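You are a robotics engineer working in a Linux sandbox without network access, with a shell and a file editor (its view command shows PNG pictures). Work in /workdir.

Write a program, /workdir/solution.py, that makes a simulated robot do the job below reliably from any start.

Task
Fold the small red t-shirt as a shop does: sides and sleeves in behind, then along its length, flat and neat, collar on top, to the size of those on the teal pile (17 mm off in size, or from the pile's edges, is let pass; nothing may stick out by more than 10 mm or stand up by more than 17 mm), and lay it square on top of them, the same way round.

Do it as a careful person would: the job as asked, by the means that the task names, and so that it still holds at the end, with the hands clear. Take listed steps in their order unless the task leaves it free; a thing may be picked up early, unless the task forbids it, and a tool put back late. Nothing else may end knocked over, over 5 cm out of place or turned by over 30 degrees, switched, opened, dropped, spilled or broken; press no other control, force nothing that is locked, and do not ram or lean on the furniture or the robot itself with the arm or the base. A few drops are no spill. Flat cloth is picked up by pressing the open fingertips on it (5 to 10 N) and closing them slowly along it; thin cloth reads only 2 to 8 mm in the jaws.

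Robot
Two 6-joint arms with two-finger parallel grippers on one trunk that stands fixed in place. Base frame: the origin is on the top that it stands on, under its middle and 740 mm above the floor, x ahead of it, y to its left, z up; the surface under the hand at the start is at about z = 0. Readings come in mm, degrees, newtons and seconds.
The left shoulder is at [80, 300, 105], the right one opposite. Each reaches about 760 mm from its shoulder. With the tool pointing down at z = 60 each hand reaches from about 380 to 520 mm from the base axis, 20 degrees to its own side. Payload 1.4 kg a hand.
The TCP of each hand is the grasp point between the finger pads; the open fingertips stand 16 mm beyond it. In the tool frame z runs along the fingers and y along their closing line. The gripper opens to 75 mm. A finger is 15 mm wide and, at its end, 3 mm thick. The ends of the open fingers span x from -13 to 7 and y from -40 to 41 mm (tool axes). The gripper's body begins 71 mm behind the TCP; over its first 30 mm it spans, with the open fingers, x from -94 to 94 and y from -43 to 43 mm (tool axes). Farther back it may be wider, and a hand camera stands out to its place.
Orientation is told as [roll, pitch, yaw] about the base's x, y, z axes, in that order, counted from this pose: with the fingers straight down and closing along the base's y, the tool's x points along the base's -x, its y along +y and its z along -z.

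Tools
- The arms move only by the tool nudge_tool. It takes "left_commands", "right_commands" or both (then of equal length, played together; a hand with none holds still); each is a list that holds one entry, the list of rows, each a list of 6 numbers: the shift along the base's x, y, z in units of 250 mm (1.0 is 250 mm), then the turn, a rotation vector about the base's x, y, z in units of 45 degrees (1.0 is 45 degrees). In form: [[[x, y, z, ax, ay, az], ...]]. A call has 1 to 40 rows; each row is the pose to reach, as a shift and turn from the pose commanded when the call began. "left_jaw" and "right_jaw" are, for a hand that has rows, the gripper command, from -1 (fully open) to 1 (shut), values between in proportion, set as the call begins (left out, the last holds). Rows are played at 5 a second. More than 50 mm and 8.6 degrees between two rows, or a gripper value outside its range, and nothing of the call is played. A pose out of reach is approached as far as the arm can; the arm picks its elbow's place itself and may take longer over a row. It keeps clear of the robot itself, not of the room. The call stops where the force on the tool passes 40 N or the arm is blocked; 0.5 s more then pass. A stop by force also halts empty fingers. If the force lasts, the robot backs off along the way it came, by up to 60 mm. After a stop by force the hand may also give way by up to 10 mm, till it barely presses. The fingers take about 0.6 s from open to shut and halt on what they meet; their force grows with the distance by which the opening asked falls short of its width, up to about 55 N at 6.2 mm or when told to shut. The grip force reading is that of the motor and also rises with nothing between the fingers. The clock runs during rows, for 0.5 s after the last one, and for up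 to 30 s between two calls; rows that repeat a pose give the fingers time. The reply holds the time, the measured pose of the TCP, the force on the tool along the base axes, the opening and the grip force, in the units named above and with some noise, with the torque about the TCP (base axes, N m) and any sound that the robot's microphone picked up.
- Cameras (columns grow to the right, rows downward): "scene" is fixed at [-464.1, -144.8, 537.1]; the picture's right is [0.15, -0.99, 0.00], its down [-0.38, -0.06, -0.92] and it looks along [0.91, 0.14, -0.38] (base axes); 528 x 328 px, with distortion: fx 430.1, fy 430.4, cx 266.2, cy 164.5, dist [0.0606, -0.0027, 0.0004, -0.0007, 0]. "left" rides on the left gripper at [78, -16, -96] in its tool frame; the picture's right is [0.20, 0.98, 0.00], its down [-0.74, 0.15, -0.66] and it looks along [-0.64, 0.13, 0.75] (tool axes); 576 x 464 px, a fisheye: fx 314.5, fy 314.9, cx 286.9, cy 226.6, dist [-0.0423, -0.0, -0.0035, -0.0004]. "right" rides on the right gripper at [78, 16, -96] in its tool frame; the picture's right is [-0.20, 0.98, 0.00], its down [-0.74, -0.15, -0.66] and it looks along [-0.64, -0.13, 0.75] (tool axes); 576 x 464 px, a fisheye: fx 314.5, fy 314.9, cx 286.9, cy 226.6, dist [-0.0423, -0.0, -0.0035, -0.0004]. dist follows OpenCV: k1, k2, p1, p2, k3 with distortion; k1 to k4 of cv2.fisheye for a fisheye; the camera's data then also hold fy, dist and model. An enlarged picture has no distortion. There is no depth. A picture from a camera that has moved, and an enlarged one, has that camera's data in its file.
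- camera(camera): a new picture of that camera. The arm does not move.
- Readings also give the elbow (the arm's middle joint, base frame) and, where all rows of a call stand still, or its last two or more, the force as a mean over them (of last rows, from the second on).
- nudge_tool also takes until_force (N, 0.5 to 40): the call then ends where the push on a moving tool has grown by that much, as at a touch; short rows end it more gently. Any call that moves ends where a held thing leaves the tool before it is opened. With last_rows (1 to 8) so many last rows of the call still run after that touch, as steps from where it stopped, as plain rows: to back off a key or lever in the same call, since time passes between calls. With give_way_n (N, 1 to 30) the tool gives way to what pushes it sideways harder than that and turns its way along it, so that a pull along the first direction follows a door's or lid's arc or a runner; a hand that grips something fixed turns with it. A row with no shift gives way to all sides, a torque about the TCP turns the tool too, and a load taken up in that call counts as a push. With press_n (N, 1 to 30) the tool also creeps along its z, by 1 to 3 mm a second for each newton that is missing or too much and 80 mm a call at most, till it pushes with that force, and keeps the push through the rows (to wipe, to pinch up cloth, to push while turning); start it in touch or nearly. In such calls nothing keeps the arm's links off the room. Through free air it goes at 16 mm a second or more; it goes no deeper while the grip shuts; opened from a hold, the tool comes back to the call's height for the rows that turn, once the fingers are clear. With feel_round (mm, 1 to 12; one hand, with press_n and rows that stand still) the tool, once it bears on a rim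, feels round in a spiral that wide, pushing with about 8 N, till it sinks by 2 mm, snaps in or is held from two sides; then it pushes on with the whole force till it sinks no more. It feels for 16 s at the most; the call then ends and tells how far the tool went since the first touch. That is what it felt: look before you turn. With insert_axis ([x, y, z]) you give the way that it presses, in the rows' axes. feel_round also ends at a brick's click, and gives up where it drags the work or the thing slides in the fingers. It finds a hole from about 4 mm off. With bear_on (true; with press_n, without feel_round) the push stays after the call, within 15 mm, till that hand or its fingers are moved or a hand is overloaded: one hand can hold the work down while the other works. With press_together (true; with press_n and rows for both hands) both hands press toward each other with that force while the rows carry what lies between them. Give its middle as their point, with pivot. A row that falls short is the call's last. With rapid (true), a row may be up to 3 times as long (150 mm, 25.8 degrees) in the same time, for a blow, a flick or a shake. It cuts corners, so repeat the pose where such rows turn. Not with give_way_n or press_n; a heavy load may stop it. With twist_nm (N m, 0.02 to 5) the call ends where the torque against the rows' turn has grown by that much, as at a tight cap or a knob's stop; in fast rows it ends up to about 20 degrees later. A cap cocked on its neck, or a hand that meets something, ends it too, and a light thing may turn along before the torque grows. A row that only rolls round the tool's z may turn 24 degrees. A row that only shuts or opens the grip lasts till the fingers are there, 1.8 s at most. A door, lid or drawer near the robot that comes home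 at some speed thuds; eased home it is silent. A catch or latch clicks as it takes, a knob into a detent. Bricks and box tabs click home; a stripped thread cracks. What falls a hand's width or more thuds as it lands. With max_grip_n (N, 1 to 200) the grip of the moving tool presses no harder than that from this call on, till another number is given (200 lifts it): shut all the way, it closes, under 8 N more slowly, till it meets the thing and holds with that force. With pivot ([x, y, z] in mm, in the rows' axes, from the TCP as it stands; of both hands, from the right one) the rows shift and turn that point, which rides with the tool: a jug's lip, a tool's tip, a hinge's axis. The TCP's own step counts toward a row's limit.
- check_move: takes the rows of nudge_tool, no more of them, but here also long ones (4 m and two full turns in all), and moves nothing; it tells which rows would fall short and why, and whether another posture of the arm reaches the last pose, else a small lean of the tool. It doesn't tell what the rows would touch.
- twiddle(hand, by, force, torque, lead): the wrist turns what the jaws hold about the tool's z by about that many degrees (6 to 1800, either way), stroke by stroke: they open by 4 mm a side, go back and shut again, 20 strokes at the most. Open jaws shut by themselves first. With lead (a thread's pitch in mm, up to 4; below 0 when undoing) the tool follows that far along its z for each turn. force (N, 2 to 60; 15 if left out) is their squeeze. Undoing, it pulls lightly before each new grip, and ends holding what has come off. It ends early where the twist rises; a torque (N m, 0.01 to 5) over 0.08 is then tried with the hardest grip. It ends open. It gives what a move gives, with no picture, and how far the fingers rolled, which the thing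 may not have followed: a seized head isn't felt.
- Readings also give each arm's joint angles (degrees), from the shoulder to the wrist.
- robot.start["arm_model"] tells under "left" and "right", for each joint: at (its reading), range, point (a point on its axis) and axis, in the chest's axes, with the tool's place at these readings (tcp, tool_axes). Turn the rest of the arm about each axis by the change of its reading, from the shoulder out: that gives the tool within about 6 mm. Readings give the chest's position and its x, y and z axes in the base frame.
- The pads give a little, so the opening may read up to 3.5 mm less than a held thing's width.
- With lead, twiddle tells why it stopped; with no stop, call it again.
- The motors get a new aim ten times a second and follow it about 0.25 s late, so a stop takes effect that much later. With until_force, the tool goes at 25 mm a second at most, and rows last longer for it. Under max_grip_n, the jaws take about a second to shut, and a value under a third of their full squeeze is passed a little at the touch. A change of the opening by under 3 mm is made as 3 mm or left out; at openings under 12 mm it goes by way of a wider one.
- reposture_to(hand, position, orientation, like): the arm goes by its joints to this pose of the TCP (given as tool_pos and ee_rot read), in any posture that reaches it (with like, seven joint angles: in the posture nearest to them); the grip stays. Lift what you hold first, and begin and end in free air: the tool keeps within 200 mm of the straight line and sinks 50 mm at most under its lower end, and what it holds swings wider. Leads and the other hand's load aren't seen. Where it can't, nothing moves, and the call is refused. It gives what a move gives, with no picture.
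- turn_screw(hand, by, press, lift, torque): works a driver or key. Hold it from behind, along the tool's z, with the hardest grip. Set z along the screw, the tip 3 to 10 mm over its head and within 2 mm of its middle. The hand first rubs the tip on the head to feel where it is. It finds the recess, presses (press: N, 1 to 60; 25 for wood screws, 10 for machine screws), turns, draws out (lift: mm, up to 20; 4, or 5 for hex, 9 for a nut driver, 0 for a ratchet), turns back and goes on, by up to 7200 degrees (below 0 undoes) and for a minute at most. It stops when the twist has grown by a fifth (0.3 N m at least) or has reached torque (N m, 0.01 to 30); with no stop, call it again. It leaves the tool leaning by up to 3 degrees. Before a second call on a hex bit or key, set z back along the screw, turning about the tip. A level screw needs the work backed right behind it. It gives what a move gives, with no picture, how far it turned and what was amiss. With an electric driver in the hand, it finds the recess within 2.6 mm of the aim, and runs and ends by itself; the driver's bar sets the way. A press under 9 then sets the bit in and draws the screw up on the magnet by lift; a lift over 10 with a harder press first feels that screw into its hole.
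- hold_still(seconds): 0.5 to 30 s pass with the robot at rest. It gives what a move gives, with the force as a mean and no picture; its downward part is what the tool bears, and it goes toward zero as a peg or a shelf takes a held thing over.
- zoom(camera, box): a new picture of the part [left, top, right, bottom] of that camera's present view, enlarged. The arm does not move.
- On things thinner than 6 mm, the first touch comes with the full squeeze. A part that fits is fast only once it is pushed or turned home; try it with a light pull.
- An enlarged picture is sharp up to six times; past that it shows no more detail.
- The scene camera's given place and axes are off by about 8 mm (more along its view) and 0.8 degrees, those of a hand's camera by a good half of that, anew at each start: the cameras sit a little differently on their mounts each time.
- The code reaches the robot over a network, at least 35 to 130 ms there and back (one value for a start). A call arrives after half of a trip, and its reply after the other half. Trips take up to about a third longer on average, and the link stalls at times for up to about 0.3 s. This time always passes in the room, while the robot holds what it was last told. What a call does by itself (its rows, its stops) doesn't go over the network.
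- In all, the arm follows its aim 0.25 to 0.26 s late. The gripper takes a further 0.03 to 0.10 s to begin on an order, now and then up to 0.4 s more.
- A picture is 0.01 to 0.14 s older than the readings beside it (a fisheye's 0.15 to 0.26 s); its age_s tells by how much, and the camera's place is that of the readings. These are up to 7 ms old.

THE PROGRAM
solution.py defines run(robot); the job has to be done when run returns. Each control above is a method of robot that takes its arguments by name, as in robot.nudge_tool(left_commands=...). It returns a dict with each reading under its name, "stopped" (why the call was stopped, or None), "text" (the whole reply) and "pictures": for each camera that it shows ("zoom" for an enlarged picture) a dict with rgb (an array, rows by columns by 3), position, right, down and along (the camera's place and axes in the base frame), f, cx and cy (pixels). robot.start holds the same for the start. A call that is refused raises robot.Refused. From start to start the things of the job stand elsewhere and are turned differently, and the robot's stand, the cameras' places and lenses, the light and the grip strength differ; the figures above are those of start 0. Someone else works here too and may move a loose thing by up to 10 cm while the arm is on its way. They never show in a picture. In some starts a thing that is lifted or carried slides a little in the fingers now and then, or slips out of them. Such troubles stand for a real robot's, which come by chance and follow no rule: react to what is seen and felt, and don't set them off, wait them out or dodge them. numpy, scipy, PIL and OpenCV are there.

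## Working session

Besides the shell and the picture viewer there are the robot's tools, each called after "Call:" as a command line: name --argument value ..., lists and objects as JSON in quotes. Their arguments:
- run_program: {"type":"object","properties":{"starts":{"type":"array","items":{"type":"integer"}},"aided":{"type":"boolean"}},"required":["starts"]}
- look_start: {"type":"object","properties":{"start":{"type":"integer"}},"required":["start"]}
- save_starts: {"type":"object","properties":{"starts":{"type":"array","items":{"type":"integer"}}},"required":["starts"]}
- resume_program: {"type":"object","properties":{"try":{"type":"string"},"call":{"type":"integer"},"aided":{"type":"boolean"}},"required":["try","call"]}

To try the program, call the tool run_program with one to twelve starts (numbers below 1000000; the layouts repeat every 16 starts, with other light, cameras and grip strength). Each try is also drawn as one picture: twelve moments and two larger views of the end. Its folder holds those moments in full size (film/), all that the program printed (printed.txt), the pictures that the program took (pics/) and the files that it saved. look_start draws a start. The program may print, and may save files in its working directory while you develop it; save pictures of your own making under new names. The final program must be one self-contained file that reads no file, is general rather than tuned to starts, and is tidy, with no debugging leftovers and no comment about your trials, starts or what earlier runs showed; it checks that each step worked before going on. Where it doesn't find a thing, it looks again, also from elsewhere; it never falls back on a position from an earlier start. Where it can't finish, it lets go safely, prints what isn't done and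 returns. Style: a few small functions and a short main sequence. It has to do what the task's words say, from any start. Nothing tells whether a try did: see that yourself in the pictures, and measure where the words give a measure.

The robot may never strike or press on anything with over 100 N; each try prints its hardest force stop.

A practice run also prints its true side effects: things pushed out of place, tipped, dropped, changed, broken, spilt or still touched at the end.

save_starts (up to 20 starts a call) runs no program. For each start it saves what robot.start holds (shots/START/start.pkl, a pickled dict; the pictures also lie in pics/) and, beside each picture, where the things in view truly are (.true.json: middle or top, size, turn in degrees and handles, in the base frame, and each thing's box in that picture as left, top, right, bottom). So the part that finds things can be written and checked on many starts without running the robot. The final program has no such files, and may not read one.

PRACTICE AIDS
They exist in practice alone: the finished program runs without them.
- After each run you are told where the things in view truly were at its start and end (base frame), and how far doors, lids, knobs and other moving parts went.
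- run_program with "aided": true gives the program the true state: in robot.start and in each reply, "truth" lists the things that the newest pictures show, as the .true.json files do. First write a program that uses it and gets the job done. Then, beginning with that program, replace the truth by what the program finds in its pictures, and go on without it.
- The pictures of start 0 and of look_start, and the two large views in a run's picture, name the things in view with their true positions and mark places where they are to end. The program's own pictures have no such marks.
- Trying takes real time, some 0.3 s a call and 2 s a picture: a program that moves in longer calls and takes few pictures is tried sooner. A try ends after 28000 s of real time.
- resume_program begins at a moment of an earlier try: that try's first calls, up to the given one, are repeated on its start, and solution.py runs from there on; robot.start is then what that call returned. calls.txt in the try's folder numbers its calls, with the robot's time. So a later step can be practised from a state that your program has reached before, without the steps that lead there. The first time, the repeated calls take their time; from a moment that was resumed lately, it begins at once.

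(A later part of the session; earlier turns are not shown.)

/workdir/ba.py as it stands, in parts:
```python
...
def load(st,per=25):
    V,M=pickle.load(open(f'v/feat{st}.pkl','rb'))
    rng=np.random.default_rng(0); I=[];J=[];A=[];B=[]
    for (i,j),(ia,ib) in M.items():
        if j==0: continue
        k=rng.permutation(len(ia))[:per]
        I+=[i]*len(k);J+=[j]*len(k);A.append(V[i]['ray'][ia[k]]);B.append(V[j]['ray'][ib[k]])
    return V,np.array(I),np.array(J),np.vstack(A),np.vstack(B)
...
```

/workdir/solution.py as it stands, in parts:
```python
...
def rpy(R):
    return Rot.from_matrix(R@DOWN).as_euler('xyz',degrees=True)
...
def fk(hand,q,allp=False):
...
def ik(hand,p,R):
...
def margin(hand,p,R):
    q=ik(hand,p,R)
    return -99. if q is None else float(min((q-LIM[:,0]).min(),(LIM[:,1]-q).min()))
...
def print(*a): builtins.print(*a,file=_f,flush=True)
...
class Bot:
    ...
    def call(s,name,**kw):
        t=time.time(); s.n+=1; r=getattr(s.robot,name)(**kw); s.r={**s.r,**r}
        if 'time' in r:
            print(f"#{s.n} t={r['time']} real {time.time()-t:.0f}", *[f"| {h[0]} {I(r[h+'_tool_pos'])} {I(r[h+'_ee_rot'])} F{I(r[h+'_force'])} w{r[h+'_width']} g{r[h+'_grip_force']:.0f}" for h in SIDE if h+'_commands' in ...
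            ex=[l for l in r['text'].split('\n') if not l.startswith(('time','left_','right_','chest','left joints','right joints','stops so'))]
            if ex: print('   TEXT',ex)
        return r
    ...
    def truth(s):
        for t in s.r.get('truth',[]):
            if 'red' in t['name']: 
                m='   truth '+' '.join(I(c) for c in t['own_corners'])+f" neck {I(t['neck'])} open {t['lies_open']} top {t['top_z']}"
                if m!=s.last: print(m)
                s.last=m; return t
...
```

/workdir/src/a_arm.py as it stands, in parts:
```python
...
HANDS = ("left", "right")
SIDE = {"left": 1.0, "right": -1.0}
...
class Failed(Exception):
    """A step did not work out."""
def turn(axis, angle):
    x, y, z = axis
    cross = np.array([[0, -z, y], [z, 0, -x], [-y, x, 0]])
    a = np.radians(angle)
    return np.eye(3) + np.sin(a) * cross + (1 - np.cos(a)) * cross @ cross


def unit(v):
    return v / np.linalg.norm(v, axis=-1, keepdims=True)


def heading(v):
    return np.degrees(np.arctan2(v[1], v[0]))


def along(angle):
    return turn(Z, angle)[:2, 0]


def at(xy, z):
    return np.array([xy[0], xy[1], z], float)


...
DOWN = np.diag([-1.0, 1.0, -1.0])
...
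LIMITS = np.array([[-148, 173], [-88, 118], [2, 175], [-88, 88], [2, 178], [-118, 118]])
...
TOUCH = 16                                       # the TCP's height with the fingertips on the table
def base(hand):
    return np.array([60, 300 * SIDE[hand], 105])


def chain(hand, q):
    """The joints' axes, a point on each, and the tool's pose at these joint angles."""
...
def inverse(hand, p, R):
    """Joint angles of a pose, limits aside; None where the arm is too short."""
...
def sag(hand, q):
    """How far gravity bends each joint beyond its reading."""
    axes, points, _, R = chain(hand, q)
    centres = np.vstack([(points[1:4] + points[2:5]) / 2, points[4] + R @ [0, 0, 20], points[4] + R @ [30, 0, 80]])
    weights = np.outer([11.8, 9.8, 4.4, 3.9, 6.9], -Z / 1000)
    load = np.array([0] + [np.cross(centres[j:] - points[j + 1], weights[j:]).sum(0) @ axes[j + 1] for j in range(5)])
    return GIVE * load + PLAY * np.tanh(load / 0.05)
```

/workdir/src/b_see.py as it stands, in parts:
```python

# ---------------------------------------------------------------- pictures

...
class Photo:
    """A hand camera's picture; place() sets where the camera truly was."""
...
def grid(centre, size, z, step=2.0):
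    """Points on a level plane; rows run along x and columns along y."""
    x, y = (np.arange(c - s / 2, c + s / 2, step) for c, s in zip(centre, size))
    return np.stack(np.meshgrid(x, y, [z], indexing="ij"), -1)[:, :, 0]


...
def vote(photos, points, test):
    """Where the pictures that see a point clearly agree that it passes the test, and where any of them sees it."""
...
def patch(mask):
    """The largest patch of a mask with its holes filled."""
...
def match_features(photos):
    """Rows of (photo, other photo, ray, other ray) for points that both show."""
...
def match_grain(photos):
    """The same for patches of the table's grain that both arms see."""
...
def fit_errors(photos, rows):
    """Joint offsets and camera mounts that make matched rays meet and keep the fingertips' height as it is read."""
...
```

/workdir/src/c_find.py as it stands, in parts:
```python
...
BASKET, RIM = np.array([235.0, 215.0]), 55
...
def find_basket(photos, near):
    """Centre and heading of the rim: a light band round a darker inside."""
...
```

```bash
cd /workdir && cat > src/d_rig.py <<'EOF'


# ---------------------------------------------------------------- moving and looking

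CAMERA = np.array([78, 0, -96])
ABOVE = [6, 2, 73, 81, 54, 91]
ASIDE = [-65, -15, 79, 81, 75, 99]
SURVEY = [[5, 0, 80, 70, 80, 30], ABOVE, [-20, -12, 75, 81, 60, 90], [0, 20, 70, 75, 60, 100], [10, 28, 65, 40, 75, 0],
          [15, -25, 90, 70, 95, 0], [-15, -20, 110, 35, 55, 60], [-10, 20, 65, 60, 115, -90], [-35, 10, 80, 55, 125, -60], ASIDE]
OPEN = 75


class Rig:
    """The robot, with its readings corrected by the calibration."""

    def __init__(self, robot):
        self.robot, self.state = robot, dict(robot.start)
        self.errors = {hand: np.zeros(12) for hand in HANDS}
        self.yaw = {hand: 0.0 for hand in HANDS}
        self.sight = {}

    def reading(self, hand):
        return np.delete(self.state[hand + "_joint angles"], 2)

    def place(self, hand):
        q = self.reading(hand)
        return chain(hand, q + sag(hand, q) + self.errors[hand][:6])[2]

    def holds(self, hand):
        return 0.8 < self.state[hand + "_width"] and self.state[hand + "_grip_force"] > 10

    def joints(self, hand, p, R):
        """The readings at which the tool has this pose; None where it can't take it."""
        q = inverse(hand, p, R)
        camera = p + R @ CAMERA
        if q is None or (camera[2] < 260 and np.hypot(*(camera - base(hand))[:2]) < 108):
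            return None
        q = q - self.errors[hand][:6]
        return q - sag(hand, q) if np.all((q > LIMITS[:, 0] + 3) & (q < LIMITS[:, 1] - 3)) else None

    def upright(self, hand, p, yaw, tip=0.0):
        """Joints that point the tool down at p, leaning no more than the reach needs; tip leans it along its closing line."""
        out = heading(p - base(hand))
        R = turn(Z, out + np.clip(yaw - out, -108, 108)) @ turn(X, tip) @ DOWN
        for lean in sorted(range(-39, 112, 3), key=abs):
            q = self.joints(hand, p, turn(at(along(out - 90), 0), lean) @ R)
            if q is not None:
                return q
        raise Failed(f"the {hand} hand does not reach {p.round()}")

    def nudge(self, rows, jaws=None, **options):
        for hand in rows:
            options[hand + "_commands"] = [np.array(rows[hand], float).tolist()]
            if jaws is not None:
                options[hand + "_jaw"] = 1 - 2 * jaws / OPEN
        self.state.update(self.robot.nudge_tool(**options))

    def stay(self, hands, rows=1, **options):
        self.nudge({hand: np.zeros((rows, 6)) for hand in hands}, **options)

    def follow(self, routes, step=45, slack=30, **options):
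        """Play equally long lists of joint angles, in rows no longer than step."""
        hands = list(routes)
        stops = np.array([[self.reading(hand), *routes[hand]] for hand in hands]).swapaxes(0, 1)
        poses = [[chain(hand, q)[2:] for hand, q in zip(hands, stops[0])]]
        for a, b in zip(stops, stops[1:]):
            for count in range(1, 200):
                part = [[chain(hand, q)[2:] for hand, q in zip(hands, a + (b - a) * (k + 1) / count)] for k in range(count)]
                if all(np.linalg.norm(p - p0) < step and np.trace(R @ R0.T) > 1 + 2 * np.cos(np.radians(8.3))
                       for before, after in zip(poses[-1:] + part, part) for (p0, R0), (p, R) in zip(before, after)):
                    break
            poses += part
        for first in range(0, len(poses) - 1, 40):
            self.nudge({hand: [np.r_[(row[n][0] - poses[first][n][0]) / 250,
                                     Rotation.from_matrix(row[n][1] @ poses[first][n][1].T).as_rotvec(degrees=True) / 45]
                               for row in poses[first + 1:first + 41]] for n, hand in enumerate(hands)}, **options)
            if self.state["stopped"]:
                break
        for hand, (p, _) in zip(hands, poses[-1]):
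            if np.linalg.norm(self.state[hand + "_tool_pos"] - p) > slack:
                raise Failed(f"the {hand} arm stopped short of {p.round()}")

    def carry(self, paths, step=45, **options):
        """Move the hands together along straight legs. A stop is (x, y, z, yaw), or with a tip as a fifth number."""
        stops = np.array([[np.r_[self.place(hand), self.yaw[hand], 0], *(np.r_[stop, 0][:5] for stop in path)]
                          for hand, path in paths.items()]).swapaxes(0, 1)
        routes = {hand: [] for hand in paths}
        for a, b in zip(stops, stops[1:]):
            count = int(np.linalg.norm((b - a)[:, :3], axis=1).max() / (step - 5)) + 1
            for k in range(count):
                for hand, stop in zip(paths, a + (b - a) * (k + 1) / count):
                    routes[hand].append(self.upright(hand, stop[:3], *stop[3:]))
                    self.yaw[hand] = stop[3]
        self.follow(routes, step, **options)

    def photo(self, hand):
        picture = self.robot.camera(camera=hand)["pictures"][hand]
        photo = Photo(hand, self.reading(hand), picture).place(self.errors[hand])
        self.sight[hand] = photo.mount
        return photo

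    def look(self, postures):
        """Pictures from these joint angles, with the hands open."""
        self.follow({hand: [q, q, q] for hand, q in postures.items()}, jaws=OPEN)
        return [self.photo(hand) for hand in postures]

    def viewpoint(self, hand, target, distance=400):
        """Joints from which the hand's camera has the target in the clear part of its picture, as steeply as it can."""
        offset, axes = self.sight[hand]
        for slant in range(0, 60, 8):
            options = []
            for side in range(0, 360 if slant else 1, 30):
                toward = turn(Z, side) @ turn(Y, 180 + slant)
                for roll in range(0, 360, 15):
                    R = toward @ turn(Z, roll) @ turn(X, -19) @ axes.T
                    options.append(self.joints(hand, target - distance * toward[:, 2] - R @ offset, R))
            options = [q for q in options if q is not None]
            if options:
                return min(options, key=lambda q: np.abs(q - ABOVE)[3:].sum())
        raise Failed(f"the {hand} hand can't look at {target.round()}")

    def look_at(self, hand, target, distance=400):
        return self.look({hand: self.viewpoint(hand, target, distance)})


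def calibrate(rig):
    """Look round with both hands and work out from the pictures how far the readings are off."""
    photos = [photo for q in SURVEY for photo in rig.look({hand: q for hand in HANDS})]
    rows = match_features(photos)
    if len(rows) < 300:
        raise Failed("the pictures show too little to calibrate the arms")
    fit_errors(photos, rows)
    rig.errors, miss = fit_errors(photos, rows + 3 * match_grain(photos))
    return photos
EOF
cat > src/e_spread.py <<'EOF'


# ---------------------------------------------------------------- the basket

PARKING = np.array([385.0, -312.0])


def shift_basket(rig, near, goal=None):
    """Slide the basket by its right wall to a (centre, heading), else to the parking place. Returns where it stood."""
    photos = rig.look_at("right", at(near, RIM))
    score, centre, yaw = find_basket(photos, near)
    wall = min(range(4), key=lambda k: along(yaw + 90 * k)[1])
    reach, facing = BASKET[wall % 2] / 2 - 5, (yaw + 90 * wall + 90 + 180) % 360 - 180
    to, to_facing = goal or (PARKING, 0.0)
    grip, end = centre + reach * along(facing - 90), to + reach * along(to_facing - 90)
    rig.follow({"right": [rig.upright("right", at(grip, z), facing) for z in (190, 140)]}, jaws=44)
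    rig.yaw["right"] = facing
    rig.carry({"right": [(*grip, RIM - 12, facing)]}, step=30)
    rig.stay(["right"], jaws=0)
    if not rig.holds("right"):
        raise Failed("the hand missed the basket's wall")
    rig.carry({"right": [(*end, RIM - 12, to_facing)]}, step=25)
    rig.stay(["right"], jaws=44)
    rig.carry({"right": [(*end, 190, to_facing)]})
    return centre, facing


# ---------------------------------------------------------------- handling the cloth

def shirt_points(photos, z=6):
    points = grid((350, 30), (560, 760), z)
    return points[patch(vote(photos, points, is_red)[0])][:, :2]


def overview(rig):
    return rig.look({hand: ABOVE for hand in HANDS})


def tip_of(cloth, far):
    """The spot at which to pinch the tip where far is greatest, and the heading in which that tip points."""
    tip = cloth[far.argmax()]
    away = np.linalg.norm(cloth - tip, axis=1)
    return cloth[away < 32].mean(0), heading(tip - cloth[away < 70].mean(0))


def pinch_yaw(rig, hand, spot, closing, twist=0.0):
    """The yaw nearest to closing along this heading at which both fingertips meet the table, with room to twist."""
    out, options = heading(at(spot, 0) - base(hand)), []
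    for roll in range(-105, 106, 5):
        try:
            R = chain(hand, rig.upright(hand, at(spot, TOUCH), out + roll) + rig.errors[hand][:6])[3]
        except Failed:
            continue
        askew = abs((out + roll - closing) % 180 - 90)
        options.append((askew + 500 * max(abs(R[2, 1]) - 0.04, 0) + 0.3 * max(abs(roll + twist) - 90, 0) + 60 * (1 + R[2, 2]), out + roll))
    if not options:
        raise Failed(f"the {hand} hand does not reach {spot.round()}")
    return min(options)[1]


def pinch(rig, grips, opening=46):
    """Press the open fingertips on the cloth and close them. grips: hand -> (spot, yaw)."""
    rig.follow({hand: [rig.upright(hand, at(spot, z), yaw) for z in (140, 75)] for hand, (spot, yaw) in grips.items()}, jaws=opening)
    rig.yaw.update({hand: yaw for hand, (_, yaw) in grips.items()})
    rig.carry({hand: [(*spot, TOUCH + 14, yaw)] for hand, (spot, yaw) in grips.items()}, step=30)
    rig.stay(grips, rows=6, press_n=6)
    rig.stay(grips, jaws=0, press_n=6)
    check_hold(rig, grips)


def check_hold(rig, hands):
    for hand in hands:
        if not rig.holds(hand):
            raise Failed(f"the {hand} hand has no cloth")


def let_go(rig, hands, opening=50):
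    rig.stay(hands, jaws=opening)
    rig.carry({hand: [(*rig.place(hand) + 90 * Z, rig.yaw[hand])] for hand in hands})


def pinch_tips(rig, tips, headings):
    """Pinch across these (spot, heading) tips. Returns the yaws at which they will point along the given headings."""
    twists = {hand: (headings[hand] - tip[1] + 180) % 360 - 180 for hand, tip in tips.items()}
    grips = {hand: (spot, pinch_yaw(rig, hand, spot, out + 90, twists[hand])) for hand, (spot, out) in tips.items()}
    pinch(rig, grips)
    return {hand: grips[hand][1] + twists[hand] for hand in tips}


def trail(rig, hand, length):
    """Let the shirt hang from this hand, draw its lowest tip out over the table, and pinch that with the other hand."""
    other, s = HANDS[hand == "left"], SIDE[hand]
    start, end = (np.array(p) for p in (((370, 200), (250, -140)) if hand == "right" else ((390, -100), (290, 330))))
    here = rig.place(hand)
    rig.carry({hand: [(*(here[:2] + [330, 0]) / 2 + [0, here[1] / 2], length, heading(here - base(hand))),
                      (*start, length, heading(at(start, 0) - base(hand))), (*end, length - 310, heading(at(end, 0) - base(hand)))]})
    check_hold(rig, [hand])
    cloth = shirt_points(rig.look_at(other, at(end + 330 * unit(start - end), 0)))
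    tip = tip_of(cloth, np.linalg.norm(cloth - end, axis=1))
    return pinch_tips(rig, {other: tip}, {other: -90 * s})[other]


def lay_out(rig, yaws, span, drop, near):
    """Stretch the shirt between the hands, let it hang, and draw it onto the table toward the robot."""
    def stop(hand, x, width, z):
        return x, 10 + SIDE[hand] * width / 2, z, yaws[hand]
    rig.carry({hand: [stop(hand, 380, span - 110, drop * 0.7), stop(hand, 540, span - 70, drop + 30)] for hand in HANDS})
    rig.carry({hand: [stop(hand, 540, span + 80, drop + 30)] for hand in HANDS}, step=20, until_force=7, slack=200)
    check_hold(rig, HANDS)
    span = rig.place("left")[1] - rig.place("right")[1] - 5
    rig.carry({hand: [stop(hand, near + 50, span, 50), stop(hand, near, span, TOUCH + 10)] for hand in HANDS}, slack=60)
    ends = {hand: rig.place(hand)[:2] for hand in HANDS}
    let_go(rig, HANDS)
    return ends


OUTWARD = {"left": 90, "right": -90}


def spread(rig):
    heap = shirt_points(rig.look_at("right", at(PARKING, 60)), 70).mean(0)
    rig.follow({"right": [rig.upright("right", at(heap, z), 0) for z in (220, 160)]}, jaws=55)
    rig.yaw["right"] = 0
    rig.carry({"right": [(*heap, 80, 0)]}, step=30)
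    rig.stay(["right"], jaws=0)
    check_hold(rig, ["right"])
    trail(rig, "right", 420)
    let_go(rig, ["right"])
    rig.follow({"right": [ASIDE]})
    yaw = trail(rig, "left", 540)
    ends = lay_out(rig, {"left": rig.yaw["left"], "right": yaw}, 470, 330, 200)
    cloth = shirt_points(overview(rig))
    apex = tip_of(cloth, cloth[:, 0])
    sleeve = max(HANDS, key=lambda hand: np.linalg.norm(ends[hand] - apex[0]))
    tips = {hand: tip_of(cloth, cloth @ along(120 * SIDE[hand])) if hand == sleeve else apex for hand in HANDS}
    lay_out(rig, pinch_tips(rig, tips, OUTWARD), 410, 370, 190)
    cloth = shirt_points(overview(rig))
    tips = {hand: tip_of(cloth, cloth @ along(35 * SIDE[hand])) for hand in HANDS}
    lay_out(rig, pinch_tips(rig, tips, {"left": 135, "right": -135}), 240, 400, 130)
    cloth = shirt_points(overview(rig))
    tips = {hand: tip_of(cloth, cloth @ along(55 * SIDE[hand])) for hand in HANDS}
    lay_out(rig, pinch_tips(rig, tips, OUTWARD), 330, 390, 170)
    overview(rig)


def run(robot):
    rig = Rig(robot)
    photos = calibrate(rig)
    points = grid((330, -180), (440, 560), 60)
    heap = points[patch(vote(photos, points, is_red)[0])].mean(0)[:2]
    home = shift_basket(rig, heap)
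    spread(rig)
EOF
cat > src/z_dev.py <<'EOF'


# ================= development harness
import os, pickle, time, traceback, inspect
START = int(os.getcwd().split("start")[-1])
_log = open("log.txt", "w"); _recs = []; _t0 = time.time(); _n = [0]
def I(v): return ",".join(str(int(round(x))) for x in v)
def note(*a): print(*a, file=_log, flush=True)
def _where(): return "/".join(f.function for f in inspect.stack(0)[::-1] if f.filename.endswith("solution.py") and f.function[0] not in "_<" and f.function not in ("run", "follow", "look"))
def _truth(r):
    for t in r.get("truth") or []:
        if "red" in t["name"]: return t
_nudge, _photo, _run = Rig.nudge, Rig.photo, run
SCENE = True
def _save(rec):
    with open("recs.pkl", "ab") as f: pickle.dump(rec, f)
def _nudge2(self, rows, jaws=None, **o):
    t = time.time(); _n[0] += 1; _nudge(self, rows, jaws, **o); r = self.state
    note(f"#{_n[0]} t={r['time']:.0f} real {time.time()-t:.0f}/{time.time()-_t0:.0f} {_where()} n={len(list(rows.values())[0])}",
         *[f"| {h[0]} {I(self.place(h))} {I(r[h+'_ee_rot'])} F{I(r[h+'_force'])} w{r[h+'_width']}" for h in rows], r["stopped"] or "")
    ex = [l for l in r["text"].split("\n") if not l.startswith(("time", "left_", "right_", "chest", "left joints", "right joints", "stops so"))]
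    if ex: note("   TEXT", str(ex)[:300])
    if SCENE and any(self.holds(h) for h in HANDS) and max(self.place(h)[2] for h in HANDS if self.holds(h)) > 60 and len(list(rows.values())[0]) > 1:
        _n[0] += 1; p = self.robot.camera(camera="scene"); _save(dict(n=_n[0], scene=cv2.imencode(".jpg", p["pictures"]["scene"]["rgb"])[1], where=_where(), truth=_truth(p)))
def _photo2(self, hand):
    _n[0] += 1; r = self.robot.camera(camera=hand); pic = dict(r["pictures"][hand])
    photo = Photo(hand, self.reading(hand), pic).place(self.errors[hand]); self.sight[hand] = photo.mount
    pic["rgb"] = cv2.imencode(".png", pic["rgb"])[1]
    _save(dict(n=_n[0], hand=hand, q=photo.q, pic=pic, errors=self.errors, where=_where(), truth=r.get("truth"), places={h: self.place(h) for h in HANDS}))
    t = _truth(r)
    if t and "calibrate" not in _where(): note("   truth", *[I(c) for c in t["own_corners"]], "neck", I(t["neck"]), "open", t["lies_open"], "top", t["top_z"])
    return photo
_pinch = pinch
def pinch(rig, grips, *a, **k):
    _save(dict(n=_n[0], grips=grips)); return _pinch(rig, grips, *a, **k)
Rig.nudge, Rig.photo = _nudge2, _photo2
def run(robot):
    try: _run(robot)
    except Exception as e: note(traceback.format_exc()); print("EXC", repr(e)[:100])
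EOF
cat > fake.py <<'EOF'
"""kinematic dry run with recorded pictures: checks reach, row limits and sim time"""
import sys,os,pickle,numpy as np
os.makedirs('/tmp/dry_start0',exist_ok=True); src=open('/workdir/solution.py').read(); os.chdir('/tmp/dry_start0')
if os.path.exists('recs.pkl'): os.remove('recs.pkl')
G={'__name__':'sol'}; exec(compile(src,'solution.py','exec'),G); G['SCENE']=False
sys.path.insert(0,'/workdir'); import base0
L=pickle.load(open('/workdir/runs/012_start0/log.pkl','rb'))
class Robot:
    Refused=RuntimeError
    def __init__(s):
        s.start=pickle.load(open('/workdir/shots/0/start.pkl','rb')); s.q={h:np.delete(s.start[h+'_joint angles'],2) for h in G['HANDS']}; s.w={h:75 for h in s.q}; s.t=0
    def nudge_tool(s,**k):
        P={}
        for h in s.q:
            if h+'_jaw' in k: s.w[h]=max(4,(1-k[h+'_jaw'])*37.5)
            if h+'_commands' in k:
                rows=np.array(k[h+'_commands'][0]); p0,R0=base0.fk(h,s.q[h]); pp,RR=p0,R0; P[h]=[]
                for r in rows:
                    p=p0+r[:3]*250; R=G['Rotation'].from_rotvec(r[3:]*45,degrees=True).as_matrix()@R0
                    if np.linalg.norm(p-pp)>(150 if k.get('rapid') else 50) or np.degrees(G['Rotation'].from_matrix(R@RR.T).magnitude())>(25.8 if k.get('rapid') else 8.6): G['note']('  !!row too long')
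                    if base0.margin(h,p,R)<0: G['note']('  !!limit',h,p.round())
                    pp,RR=p,R; P[h].append(p)
                    if p[2]<10: G['note']('  !!low',h,p.round())
                s.q[h]=base0.ik(h,pp,RR)
        n=len(next(iter(P.values())))
        d=min(np.linalg.norm((P['left'][i] if 'left' in P else base0.fk('left',s.q['left'])[0])-(P['right'][i] if 'right' in P else base0.fk('right',s.q['right'])[0])) for i in range(n))
        if d<190: G['note']('  !!hands',round(d))
        s.t+=n*.2+.6; r=dict(time=s.t,stopped=None,text='time')
        for h in s.q:
            p,R=base0.fk(h,s.q[h]); r.update({h+'_tool_pos':list(p),h+'_ee_rot':list(base0.rpy(R)),h+'_force':[0,0,0],h+'_width':s.w[h],h+'_grip_force':50*(s.w[h]<5),h+'_joint angles':list(np.insert(s.q[h],2,0))})
        return r
    def camera(s,camera):
        e=min((e for e in L[:22] if e['cam']==camera),key=lambda e:np.abs(np.delete(e[camera+'_joint angles'],2)-s.q[camera]).sum())
        p=dict(e['pic']); p0,R0=base0.fk(camera,np.delete(e[camera+'_joint angles'],2)); p1,R1=base0.fk(camera,s.q[camera]); D=R1@R0.T
        p['position']=p1+D@(p['position']-p0)
        for k in ('right','down','along'): p[k]=D@p[k]
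        return dict(pictures={camera:p})
def cal(rig):
    ph=[p for q in G['SURVEY'] for p in rig.look({h:q for h in G['HANDS']})]; rig.errors=pickle.load(open(f'/workdir/v/E{sys.argv[1]}.pkl','rb')); return ph
G['calibrate']=cal
EOF
cat > dry1.py <<'EOF'
exec(open('/workdir/fake.py').read())
import cv2
def poly(P):
    pts=G['grid']((350,30),(560,760),0); m=np.zeros(pts.shape[:2],np.uint8); P=(np.array(P)-pts[0,0,:2])/2; cv2.fillPoly(m,[P[:,::-1].astype(np.int32)],1); return pts[m>0][:,:2]
S=iter([poly([(340,-270),(430,-270),(430,-350),(340,-350)]),poly([(250,-140),(330,170),(400,100)]),poly([(290,330),(400,-60),(450,100)]),poly([(190,250),(190,-240),(520,-60)]),poly([(180,230),(180,-210),(280,-130),(530,-130),(530,150),(280,150)]),poly([(120,140),(120,-130),(400,-130),(500,-190),(500,200),(400,140)])])
G['shirt_points']=lambda *a:next(S)
G['find_basket']=lambda *a:(1,np.array([393.,-193]),118)
G['run'](Robot()); print(open('log.txt').read())
EOF
cat > build.sh <<'EOF'
#!/bin/sh
cd /workdir; cat src/a_arm.py src/b_see.py src/c_find.py src/d_rig.py src/e_spread.py $(ls src/[f-y]_*.py 2>/dev/null) > final.py; cat final.py src/z_dev.py > solution.py
EOF
chmod +x build.sh; ./build.sh; python3 dry1.py 8 | cut -c1-200 | tail -62; df -h /workdir | tail -1
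```

```text
EXC Failed("the right hand can't look at [ 281. -160.   55.]")
#1 t=2 real 0/0  n=7 | l 390,221,245 -24,-21,27 F0,0,0 w75.0 | r 390,-221,245 24,-21,-27 F0,0,0 w75.0 
#4 t=5 real 0/0  n=11 | l 371,134,319 -28,33,69 F0,0,0 w75.0 | r 371,-134,319 28,33,-69 F0,0,0 w75.0 
#7 t=7 real 0/0  n=6 | l 358,280,366 -40,24,91 F0,0,0 w75.0 | r 358,-280,366 40,24,-91 F0,0,0 w75.0 
#10 t=9 real 0/0  n=8 | l 474,180,219 -12,31,93 F0,0,0 w75.0 | r 474,-180,219 12,31,-93 F0,0,0 w75.0 
#13 t=13 real 0/0  n=18 | l 578,165,185 -15,-47,-10 F0,0,0 w75.0 | r 578,-165,185 15,-47,10 F0,0,0 w75.0 
#16 t=16 real 0/0  n=10 | l 299,251,299 5,-45,-15 F0,0,0 w75.0 | r 299,-251,299 -5,-45,15 F0,0,0 w75.0 
#19 t=19 real 0/0  n=13 | l 399,260,283 -62,-7,61 F0,0,0 w75.0 | r 399,-260,283 62,-7,-61 F0,0,0 w75.0 
#22 t=24 real 0/1  n=23 | l 502,489,258 38,20,-65 F0,0,0 w75.0 | r 502,-489,258 -38,20,65 F0,0,0 w75.0 
#25 t=26 real 0/1  n=9 | l 317,634,252 47,7,-11 F0,0,0 w75.0 | r 317,-634,252 -47,7,11 F0,0,0 w75.0 
#28 t=32 real 0/1  n=25 | l 255,519,339 -34,17,154 F0,0,0 w75.0 | r 255,-519,339 34,17,-154 F0,0,0 w75.0 
Traceback (most recent call last):
  File "solution.py", line 628, in run
    try: _run(robot)
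         ~~~~^^^^^^^
  File "solution.py", line 589, in run
    home = shift_basket(rig, heap)
  File "solution.py", line 448, in shift_basket
    photos = rig.look_at("right", at(near, RIM))
  File "solution.py", line 427, in look_at
    return self.look({hand: self.viewpoint(hand, target, distance)})
                            ~~~~~~~~~~~~~~^^^^^^^^^^^^^^^^^^^^^^^^
  File "solution.py", line 424, in viewpoint
    raise Failed(f"the {hand} hand can't look at {target.round()}")
sol.Failed: the right hand can't look at [ 281. -160.   55.]


/dev/vda        252G  2.6G   79G   4% /
```

```bash
cd /workdir && cat > t5.py <<'EOF'
import pickle
exec(open('final.py').read())
np.set_printoptions(precision=2,suppress=True,linewidth=190)
class Rb: start={}
rig=Rig(Rb()); e=pickle.load(open('runs/012_start0/log.pkl','rb'))[5]; ph=Photo('right',np.delete(e['right_joint angles'],2),e['pic']); rig.sight['right']=ph.mount; print(ph.mount)
for t in ((281,-160,55),(385,-312,60),(400,-120,55),(330,0,0)):
  for d in (330,400):
    try: q=rig.viewpoint('right',np.array(t),d); p,R=chain('right',q)[2:]; print(t,d,q,p,p+R@CAMERA)
    except Failed as x: print(x)
EOF
python3 t5.py
```

```text
(array([ 78.2 ,  16.12, -97.34]), array([[-0.2 , -0.74, -0.64],
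       [ 0.98, -0.15, -0.13],
       [-0.  , -0.66,  0.75]]))
(281, -160, 55) 330 [  2.74 -50.25 117.09  82.43  69.86  96.98] [ 188.36 -195.49  243.18] [ 135.   -158.36  348.41]
the right hand can't look at [ 281 -160   55]
(385, -312, 60) 330 [-34.03 -15.6   96.22  84.44  62.93 107.71] [ 327.28 -344.11  265.71] [ 333.37 -321.11  387.09]
(385, -312, 60) 400 [-20.56 -39.88 100.53  84.67  72.92  86.7 ] [ 239.85 -270.44  297.57] [ 191.55 -202.94  389.29]
(400, -120, 55) 330 [ 3.98 -1.25 83.69 81.79 65.46 99.43] [ 364.19 -170.04  263.18] [ 342.03 -141.39  381.45]
(400, -120, 55) 400 [ -0.28 -18.92  89.68  82.2   63.05 112.78] [ 314.32 -189.72  318.33] [ 287.59 -168.99  437.31]
(330, 0, 0) 330 [ 29.86   8.25  82.31  77.17  70.71 110.12] [329.25 -37.11 214.71] [312.21  -3.74 332.6 ]
(330, 0, 0) 400 [ 23.86  -0.26  80.11  83.14  65.01 104.98] [309.35 -70.75 276.82] [283.96 -51.65 396.36]
```

```bash
cd /workdir; ls; cat build.sh; wc -l src/*
```

```text
ba.py
ba2.py
ba3.py
base0.py
build.sh
cal.py
cal2.py
chk.py
chk2.py
chk3.py
chk4.py
chk5.py
chk6.py
dev.py
dry1.py
fake.py
feat.py
final.py
k2.py
kin.py
mont.py
ov.py
pics
runs
shots
solution.py
src
start0
sub.py
t1.py
t2.py
t3.py
t4.py
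t5.py
v
vis.py
#!/bin/sh
cd /workdir; cat src/a_arm.py src/b_see.py src/c_find.py src/d_rig.py src/e_spread.py $(ls src/[f-y]_*.py 2>/dev/null) > final.py; cat final.py src/z_dev.py > solution.py
   93 src/a_arm.py
  170 src/b_see.py
   41 src/c_find.py
  134 src/d_rig.py
  152 src/e_spread.py
   39 src/z_dev.py
  629 total
```

```bash
cd /workdir; cat src/a_arm.py src/b_see.py src/c_find.py
```

```text
"""Take the red t-shirt from the basket, spread it, fold it and lay it on the teal pile.

Lengths are in mm and angles in degrees. A pose is a (point, axes) pair in the base frame.
"""
import cv2
import numpy as np
from scipy.spatial.transform import Rotation

HANDS = ("left", "right")
SIDE = {"left": 1.0, "right": -1.0}
X, Y, Z = np.eye(3)


class Failed(Exception):
    """A step did not work out."""


def turn(axis, angle):
    x, y, z = axis
    cross = np.array([[0, -z, y], [z, 0, -x], [-y, x, 0]])
    a = np.radians(angle)
    return np.eye(3) + np.sin(a) * cross + (1 - np.cos(a)) * cross @ cross


def unit(v):
    return v / np.linalg.norm(v, axis=-1, keepdims=True)


def heading(v):
    return np.degrees(np.arctan2(v[1], v[0]))


def along(angle):
    return turn(Z, angle)[:2, 0]


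def at(xy, z):
    return np.array([xy[0], xy[1], z], float)


# ---------------------------------------------------------------- the arms

DOWN = np.diag([-1.0, 1.0, -1.0])
FLANGE = turn(Y, 90)
TOOL = np.array([44, 0, 166.3])
LIMITS = np.array([[-148, 173], [-88, 118], [2, 175], [-88, 88], [2, 178], [-118, 118]])
GIVE = np.array([0, 0.04, 0.02, 0.2, 0.5, 0])    # degrees per N m of gravity load
PLAY = np.array([0, 0.37, 0, 0.08, 0.05, 0])     # backlash that this load takes up
TOUCH = 16                                       # the TCP's height with the fingertips on the table


def base(hand):
    return np.array([60, 300 * SIDE[hand], 105])


def chain(hand, q):
    """The joints' axes, a point on each, and the tool's pose at these joint angles."""
    s = SIDE[hand]
    links = [(-s * Z, q[0], [20, 0, 0]), (Y, q[1], [0, 0, 264]), (Y, q[2] - 90, [245, 0, 60]),
             (Y, q[3], [74, 0, 0]), (s * Z, q[4] - 90, [0, 0, 0]), (-s * X, q[5], FLANGE @ TOOL)]
    p, R, axes, points = base(hand), np.eye(3), [], []
    for axis, angle, link in links:
        axes.append(R @ axis)
        points.append(p)
        R = R @ turn(axis, angle)
        p = p + R @ link
    return np.array(axes), np.array(points), p, R @ FLANGE


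def inverse(hand, p, R):
    """Joint angles of a pose, limits aside; None where the arm is too short."""
    wrist = p - R @ TOOL - base(hand)
    M = turn(Z, -heading(wrist)) @ R @ FLANGE.T
    pitch, yaw = np.arctan2(-M[2, 0], M[0, 0]), np.arcsin(np.clip(M[1, 0], -1, 1))
    roll = np.arctan2(-M[1, 2], M[1, 1])
    out, up = np.hypot(*wrist[:2]) - 20 - 74 * np.cos(pitch), wrist[2] + 74 * np.sin(pitch)
    span, fore = np.hypot(out, up), np.hypot(245, 60)
    if not 60 < span < 264 + fore - 8:
        return None
    shoulder = np.arctan2(out, up) - np.arccos((264 ** 2 + span ** 2 - fore ** 2) / (528 * span))
    elbow = np.pi - np.arccos((264 ** 2 + fore ** 2 - span ** 2) / (528 * fore)) + np.arctan2(60, 245)
    s = SIDE[hand]
    q = np.degrees([0, shoulder, elbow, pitch - shoulder - elbow, s * yaw, -s * roll])
    return q + [-s * heading(wrist), 0, 0, 90, 90, 0]


def sag(hand, q):
    """How far gravity bends each joint beyond its reading."""
    axes, points, _, R = chain(hand, q)
    centres = np.vstack([(points[1:4] + points[2:5]) / 2, points[4] + R @ [0, 0, 20], points[4] + R @ [30, 0, 80]])
    weights = np.outer([11.8, 9.8, 4.4, 3.9, 6.9], -Z / 1000)
    load = np.array([0] + [np.cross(centres[j:] - points[j + 1], weights[j:]).sum(0) @ axes[j + 1] for j in range(5)])
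    return GIVE * load + PLAY * np.tanh(load / 0.05)


# ---------------------------------------------------------------- pictures

GRIPPER = np.array([(-97, -87), (-267, 73), (-227, 173), (-187, 240), (183, 240), (218, 153), (208, 78), (91, -55),
                    (63, -32), (43, 123), (-17, 123), (-37, 153), (-107, 148), (-82, 23), (-67, -72)]) / 314.5


class Photo:
    """A hand camera's picture; place() sets where the camera truly was."""

    def __init__(self, hand, q, picture):
        self.hand, self.q, self.sag, self.rgb = hand, q, sag(hand, q), picture["rgb"]
        self.focal = np.array([picture["f"], picture["fy"]])
        self.centre = np.array([picture["cx"], picture["cy"]])
        self.lens = np.r_[picture["dist"][::-1], 1]
        p, R = chain(hand, q)[2:]
        self.mount = R.T @ (picture["position"] - p), R.T @ np.c_[picture["right"], picture["down"], picture["along"]]
        self.clear = np.zeros(self.rgb.shape[:2], np.uint8)
        cv2.circle(self.clear, self.centre.astype(int), int(0.98 * self.focal[0]), 1, -1)
        cv2.fillPoly(self.clear, [(GRIPPER * [SIDE[hand], 1] * self.focal + self.centre).astype(np.int32)], 0)

    def place(self, error):
        """error: six joint offsets, then the mount's shift and turn. Also sets how the camera moves with these."""
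        axes, points, p, R = chain(self.hand, self.q + self.sag + error[:6])
        self.eye = p + R @ (self.mount[0] + error[6:9])
        self.axes = R @ self.mount[1] @ Rotation.from_rotvec(error[9:], degrees=True).as_matrix()
        self.slope = np.block([[np.radians(axes.T), 0 * R, np.radians(self.axes)],
                               [np.radians(np.cross(axes, self.eye - points).T), R, 0 * R]])
        return self

    def rays(self, pixels):
        xy = (pixels - self.centre) / self.focal
        angle = bent = np.linalg.norm(xy, axis=1) + 1e-9
        for _ in range(6):
            angle = bent / np.polyval(self.lens, angle ** 2)
        return np.c_[xy * (np.sin(angle) / bent)[:, None], np.cos(angle)]

    def sample(self, points):
        """The colours at a grid of points, and which of them are in clear view."""
        local = (points - self.eye) @ self.axes
        off = np.hypot(local[..., 0], local[..., 1]) + 1e-9
        angle = np.minimum(np.arctan2(off, local[..., 2]), 1.3)
        scale = angle * np.polyval(self.lens, angle ** 2) / off
        pixels = (local[..., :2] * scale[..., None] * self.focal + self.centre).astype(np.float32)
        return (cv2.remap(self.rgb, pixels, None, cv2.INTER_LINEAR).astype(np.float32),
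                cv2.remap(self.clear, pixels, None, cv2.INTER_NEAREST) > 0)


def grid(centre, size, z, step=2.0):
    """Points on a level plane; rows run along x and columns along y."""
    x, y = (np.arange(c - s / 2, c + s / 2, step) for c, s in zip(centre, size))
    return np.stack(np.meshgrid(x, y, [z], indexing="ij"), -1)[:, :, 0]


def tint(rgb):
    """Hue in degrees from red, and saturation."""
    r, g, b = np.moveaxis(cv2.GaussianBlur(rgb, (0, 0), 0.6), -1, 0)
    top = np.maximum(np.maximum(r, g), b)
    return np.degrees(np.arctan2(1.732 * (g - b), 2 * r - g - b)), 1 - np.minimum(np.minimum(r, g), b) / (top + 1e-3)


def is_red(rgb):
    hue, saturation = tint(rgb)
    return (hue > -25) & (hue < np.where(rgb[..., 0] > 245, 20, 12)) & (saturation > 0.28)


def is_teal(rgb):
    hue, saturation = tint(rgb)
    return (np.abs(hue) > 120) & (saturation > 0.2) & (rgb[..., 1] > 0.8 * rgb[..., 2])


def vote(photos, points, test):
    """Where the pictures that see a point clearly agree that it passes the test, and where any of them sees it."""
    yes, seen = np.zeros(points.shape[:2]), np.zeros(points.shape[:2])
    for photo in photos:
        rgb, clear = photo.sample(points)
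        weight = clear * (unit(photo.eye - points)[..., 2] ** 6)
        yes += weight * test(rgb)
        seen += weight
    return yes > 0.5 * seen, seen > 0.02


def patch(mask):
    """The largest patch of a mask with its holes filled."""
    mask = cv2.morphologyEx(mask.astype(np.uint8), cv2.MORPH_OPEN, np.ones((2, 2)))
    outlines = cv2.findContours(cv2.morphologyEx(mask, cv2.MORPH_CLOSE, np.ones((3, 3))), cv2.RETR_EXTERNAL, cv2.CHAIN_APPROX_NONE)[0]
    filled = np.zeros_like(mask)
    if outlines:
        cv2.drawContours(filled, [max(outlines, key=cv2.contourArea)], -1, 1, -1)
    return filled > 0


# ---------------------------------------------------------------- calibration

ERROR_SPREAD = np.tile([1.2, 0.6, 0.8, 2.5, 1.7, 2.2, 3.5, 3.5, 3.5, 0.3, 0.3, 0.3], 2)


def match_features(photos):
    """Rows of (photo, other photo, ray, other ray) for points that both show."""
    sift, found, rows = cv2.SIFT_create(1000, contrastThreshold=0.012), [], []
    for photo in photos:
        points, marks = sift.detectAndCompute(cv2.cvtColor(photo.rgb, cv2.COLOR_RGB2GRAY), photo.clear)
        if len(points) > 20:
            found.append((photos.index(photo), photo.rays(cv2.KeyPoint_convert(points)), np.sqrt(marks / marks.sum(1, keepdims=True))))
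    for n, (i, rays, marks) in enumerate(found):
        for j, other_rays, other_marks in found[:n]:
            likeness, each = marks @ other_marks.T, np.arange(len(rays))
            best = likeness.argmax(1)
            good, score = likeness.argmax(0)[best] == each, likeness[each, best]
            likeness[each, best] = 0
            skew = np.cross(rays @ photos[i].axes.T, other_rays[best] @ photos[j].axes.T) @ unit(photos[i].eye - photos[j].eye)
            good &= (1 - score < 0.6 * (1 - likeness.max(1))) & (np.abs(skew) < 0.17)
            if good.sum() >= 8:
                rows += [np.r_[i, j, a, b] for a, b in zip(rays[good], other_rays[best[good]])]
    return rows


def match_grain(photos):
    """The same for patches of the table's grain that both arms see."""
    points, views, rows = grid((350, 50), (500, 700), 0), [], []
    for i, photo in enumerate(photos):
        rgb, clear = photo.sample(points)
        grain = cv2.GaussianBlur(np.log(rgb[..., 1] + rgb[..., 2] + 10), (0, 0), 1.5, sigmaY=0.6)
        grain -= cv2.GaussianBlur(grain, (0, 0), 4)
        clear &= (np.abs(grain) < 0.06) & (unit(photo.eye - points)[..., 2] > 0.7)
        views.append((i, photo, grain * clear, cv2.blur(clear.astype(np.float32), (40, 40)) > 0.98))
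    for i, left, grain, clear in (v for v in views if v[1].hand == "left"):
        for j, right, other, other_clear in (v for v in views if v[1].hand == "right"):
            for r, c in 34 + 20 * np.argwhere((clear & other_clear)[34:-34:20, 34:-34:20]):
                fit = cv2.matchTemplate(other[r - 34:r + 34, c - 20:c + 20], grain[r - 20:r + 20, c - 20:c + 20], cv2.TM_CCOEFF_NORMED)[:, 0]
                k = fit.argmax()
                if fit[k] > 0.6 and 0 < k < 28:
                    shift = 2 * (k - 14) + (fit[k - 1] - fit[k + 1]) / (fit[k - 1] - 2 * fit[k] + fit[k + 1])
                    rows.append(np.r_[i, j, unit(points[r, c] - left.eye) @ left.axes, unit(points[r, c] + shift * X - right.eye) @ right.axes])
    return rows


def fit_errors(photos, rows):
    """Joint offsets and camera mounts that make matched rays meet and keep the fingertips' height as it is read."""
    rows, errors = np.array(rows), np.zeros(24)
    i, j = rows[:, :2].T.astype(int)
    part = {"left": slice(0, 12), "right": slice(12, 24)}
    for tolerance in (20, 10, 5, 3, 2, 2, 2, 2, 1, 1):
        slopes = np.zeros((len(photos), 6, 24))
        for photo, slope in zip(photos, slopes):
            slope[:, part[photo.hand]] = photo.place(errors[part[photo.hand]]).slope
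        eyes, axes = np.array([p.eye for p in photos]), np.array([p.axes for p in photos])
        a, b = np.einsum("nij,nj->ni", axes[i], rows[:, 2:5]), np.einsum("nij,nj->ni", axes[j], rows[:, 5:])
        apart = np.linalg.norm(eyes[i] - eyes[j], axis=1, keepdims=True)
        line, normal = (eyes[i] - eyes[j]) / apart, np.cross(a, b)
        skew, by_a, by_b = (normal * line).sum(1), np.cross(b, line), np.cross(line, a)
        by_eye = (normal - skew[:, None] * line) / apart
        to_pixels = 314 / np.sqrt((by_a ** 2 + by_b ** 2).sum(1) + 1e-4)
        J = to_pixels[:, None] * (np.einsum("nk,nkp->np", np.c_[np.cross(a, by_a), by_eye], slopes[i])
                                  + np.einsum("nk,nkp->np", np.c_[np.cross(b, by_b), -by_eye], slopes[j]))
        miss = skew * to_pixels
        weight = 1 / (1 + (miss / tolerance) ** 2) / max(2, tolerance) ** 2
        H, g = J.T @ (J * weight[:, None]) + np.diag(ERROR_SPREAD ** -2), J.T @ (weight * miss) + errors / ERROR_SPREAD ** 2
        for hand in HANDS:
            for x, y, sunk in ((250, 170, 0), (420, 150, -2)):
                q = inverse(hand, np.array([x, y * SIDE[hand], 0]), DOWN)
                joint_axes, points, p, _ = chain(hand, q + sag(hand, q) + errors[part[hand]][:6])
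                row = np.zeros(24)
                row[part[hand]][:6] = np.radians(np.cross(joint_axes, p - points)[:, 2])
                H, g = H + np.outer(row, row) / 2, g + row * (p[2] - sunk) / 2
        errors = errors - np.linalg.solve(H, g)
    for photo in photos:
        photo.place(errors[part[photo.hand]])
    return {hand: errors[part[hand]] for hand in HANDS}, np.median(np.abs(miss))


# ---------------------------------------------------------------- basket and pile

BASKET, RIM = np.array([235.0, 215.0]), 55
PILE_TOP = 42


def find_basket(photos, near):
    """Centre and heading of the rim: a light band round a darker inside."""
    points, total, count = grid(near, (560, 560), RIM), 0, 1e-6
    for photo in photos:
        rgb, clear = photo.sample(points)
        clear &= ~is_red(rgb) & (unit(photo.eye - points)[..., 2] > 0.7)
        light = np.log(rgb.sum(-1) + 30) * clear
        total += clear * np.clip(light - cv2.GaussianBlur(light, (0, 0), 4) / (cv2.GaussianBlur(clear * 1.0, (0, 0), 4) + 1e-6), -0.1, 0.1)
        count += clear
    relief, local, best = (total / count).astype(np.float32), grid((0, 0), (322, 322), 0)[..., :2] + 1, (0, None, None)
    for yaw in range(0, 180, 2):
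        inset = BASKET / 2 - np.abs(local @ turn(Z, yaw)[:2, :2])
        depth = np.where(inset.max(-1) > 25, inset.min(-1), -99)
        band = ((0 < depth) & (depth < 7)) - 7 / 12 * ((9 < depth) & (depth < 21))
        fit = cv2.matchTemplate(relief, band.astype(np.float32), cv2.TM_CCORR) / (band > 0).sum()
        r, c = np.unravel_index(fit.argmax(), fit.shape)
        if fit[r, c] > best[0]:
            best = fit[r, c], points[r + 80, c + 80, :2], yaw
    return best


def find_pile(photos, near):
    """Centre of the pile, the heading from its collar end to its folded end, and its length and width."""
    points = grid(near, (640, 640), PILE_TOP - 10)
    teal, seen = vote(photos, points, is_teal)
    top = patch(teal)
    if top.sum() * 4 < 20000:
        return None
    centre, size, yaw = cv2.minAreaRect(points[top][:, :2].astype(np.float32))
    inside = (np.abs((points[..., :2] - centre) @ turn(Z, yaw)[:2, :2]) < np.array(size) / 2 - 22).all(-1)
    text = (points[inside & seen & ~teal][:, :2] - centre).sum(0)
    yaw = max(yaw + np.arange(0, 360, 90), key=lambda a: along(a) @ text)
    return np.array(centre), (yaw + 180) % 360 - 180, np.sort(size)[::-1]
```

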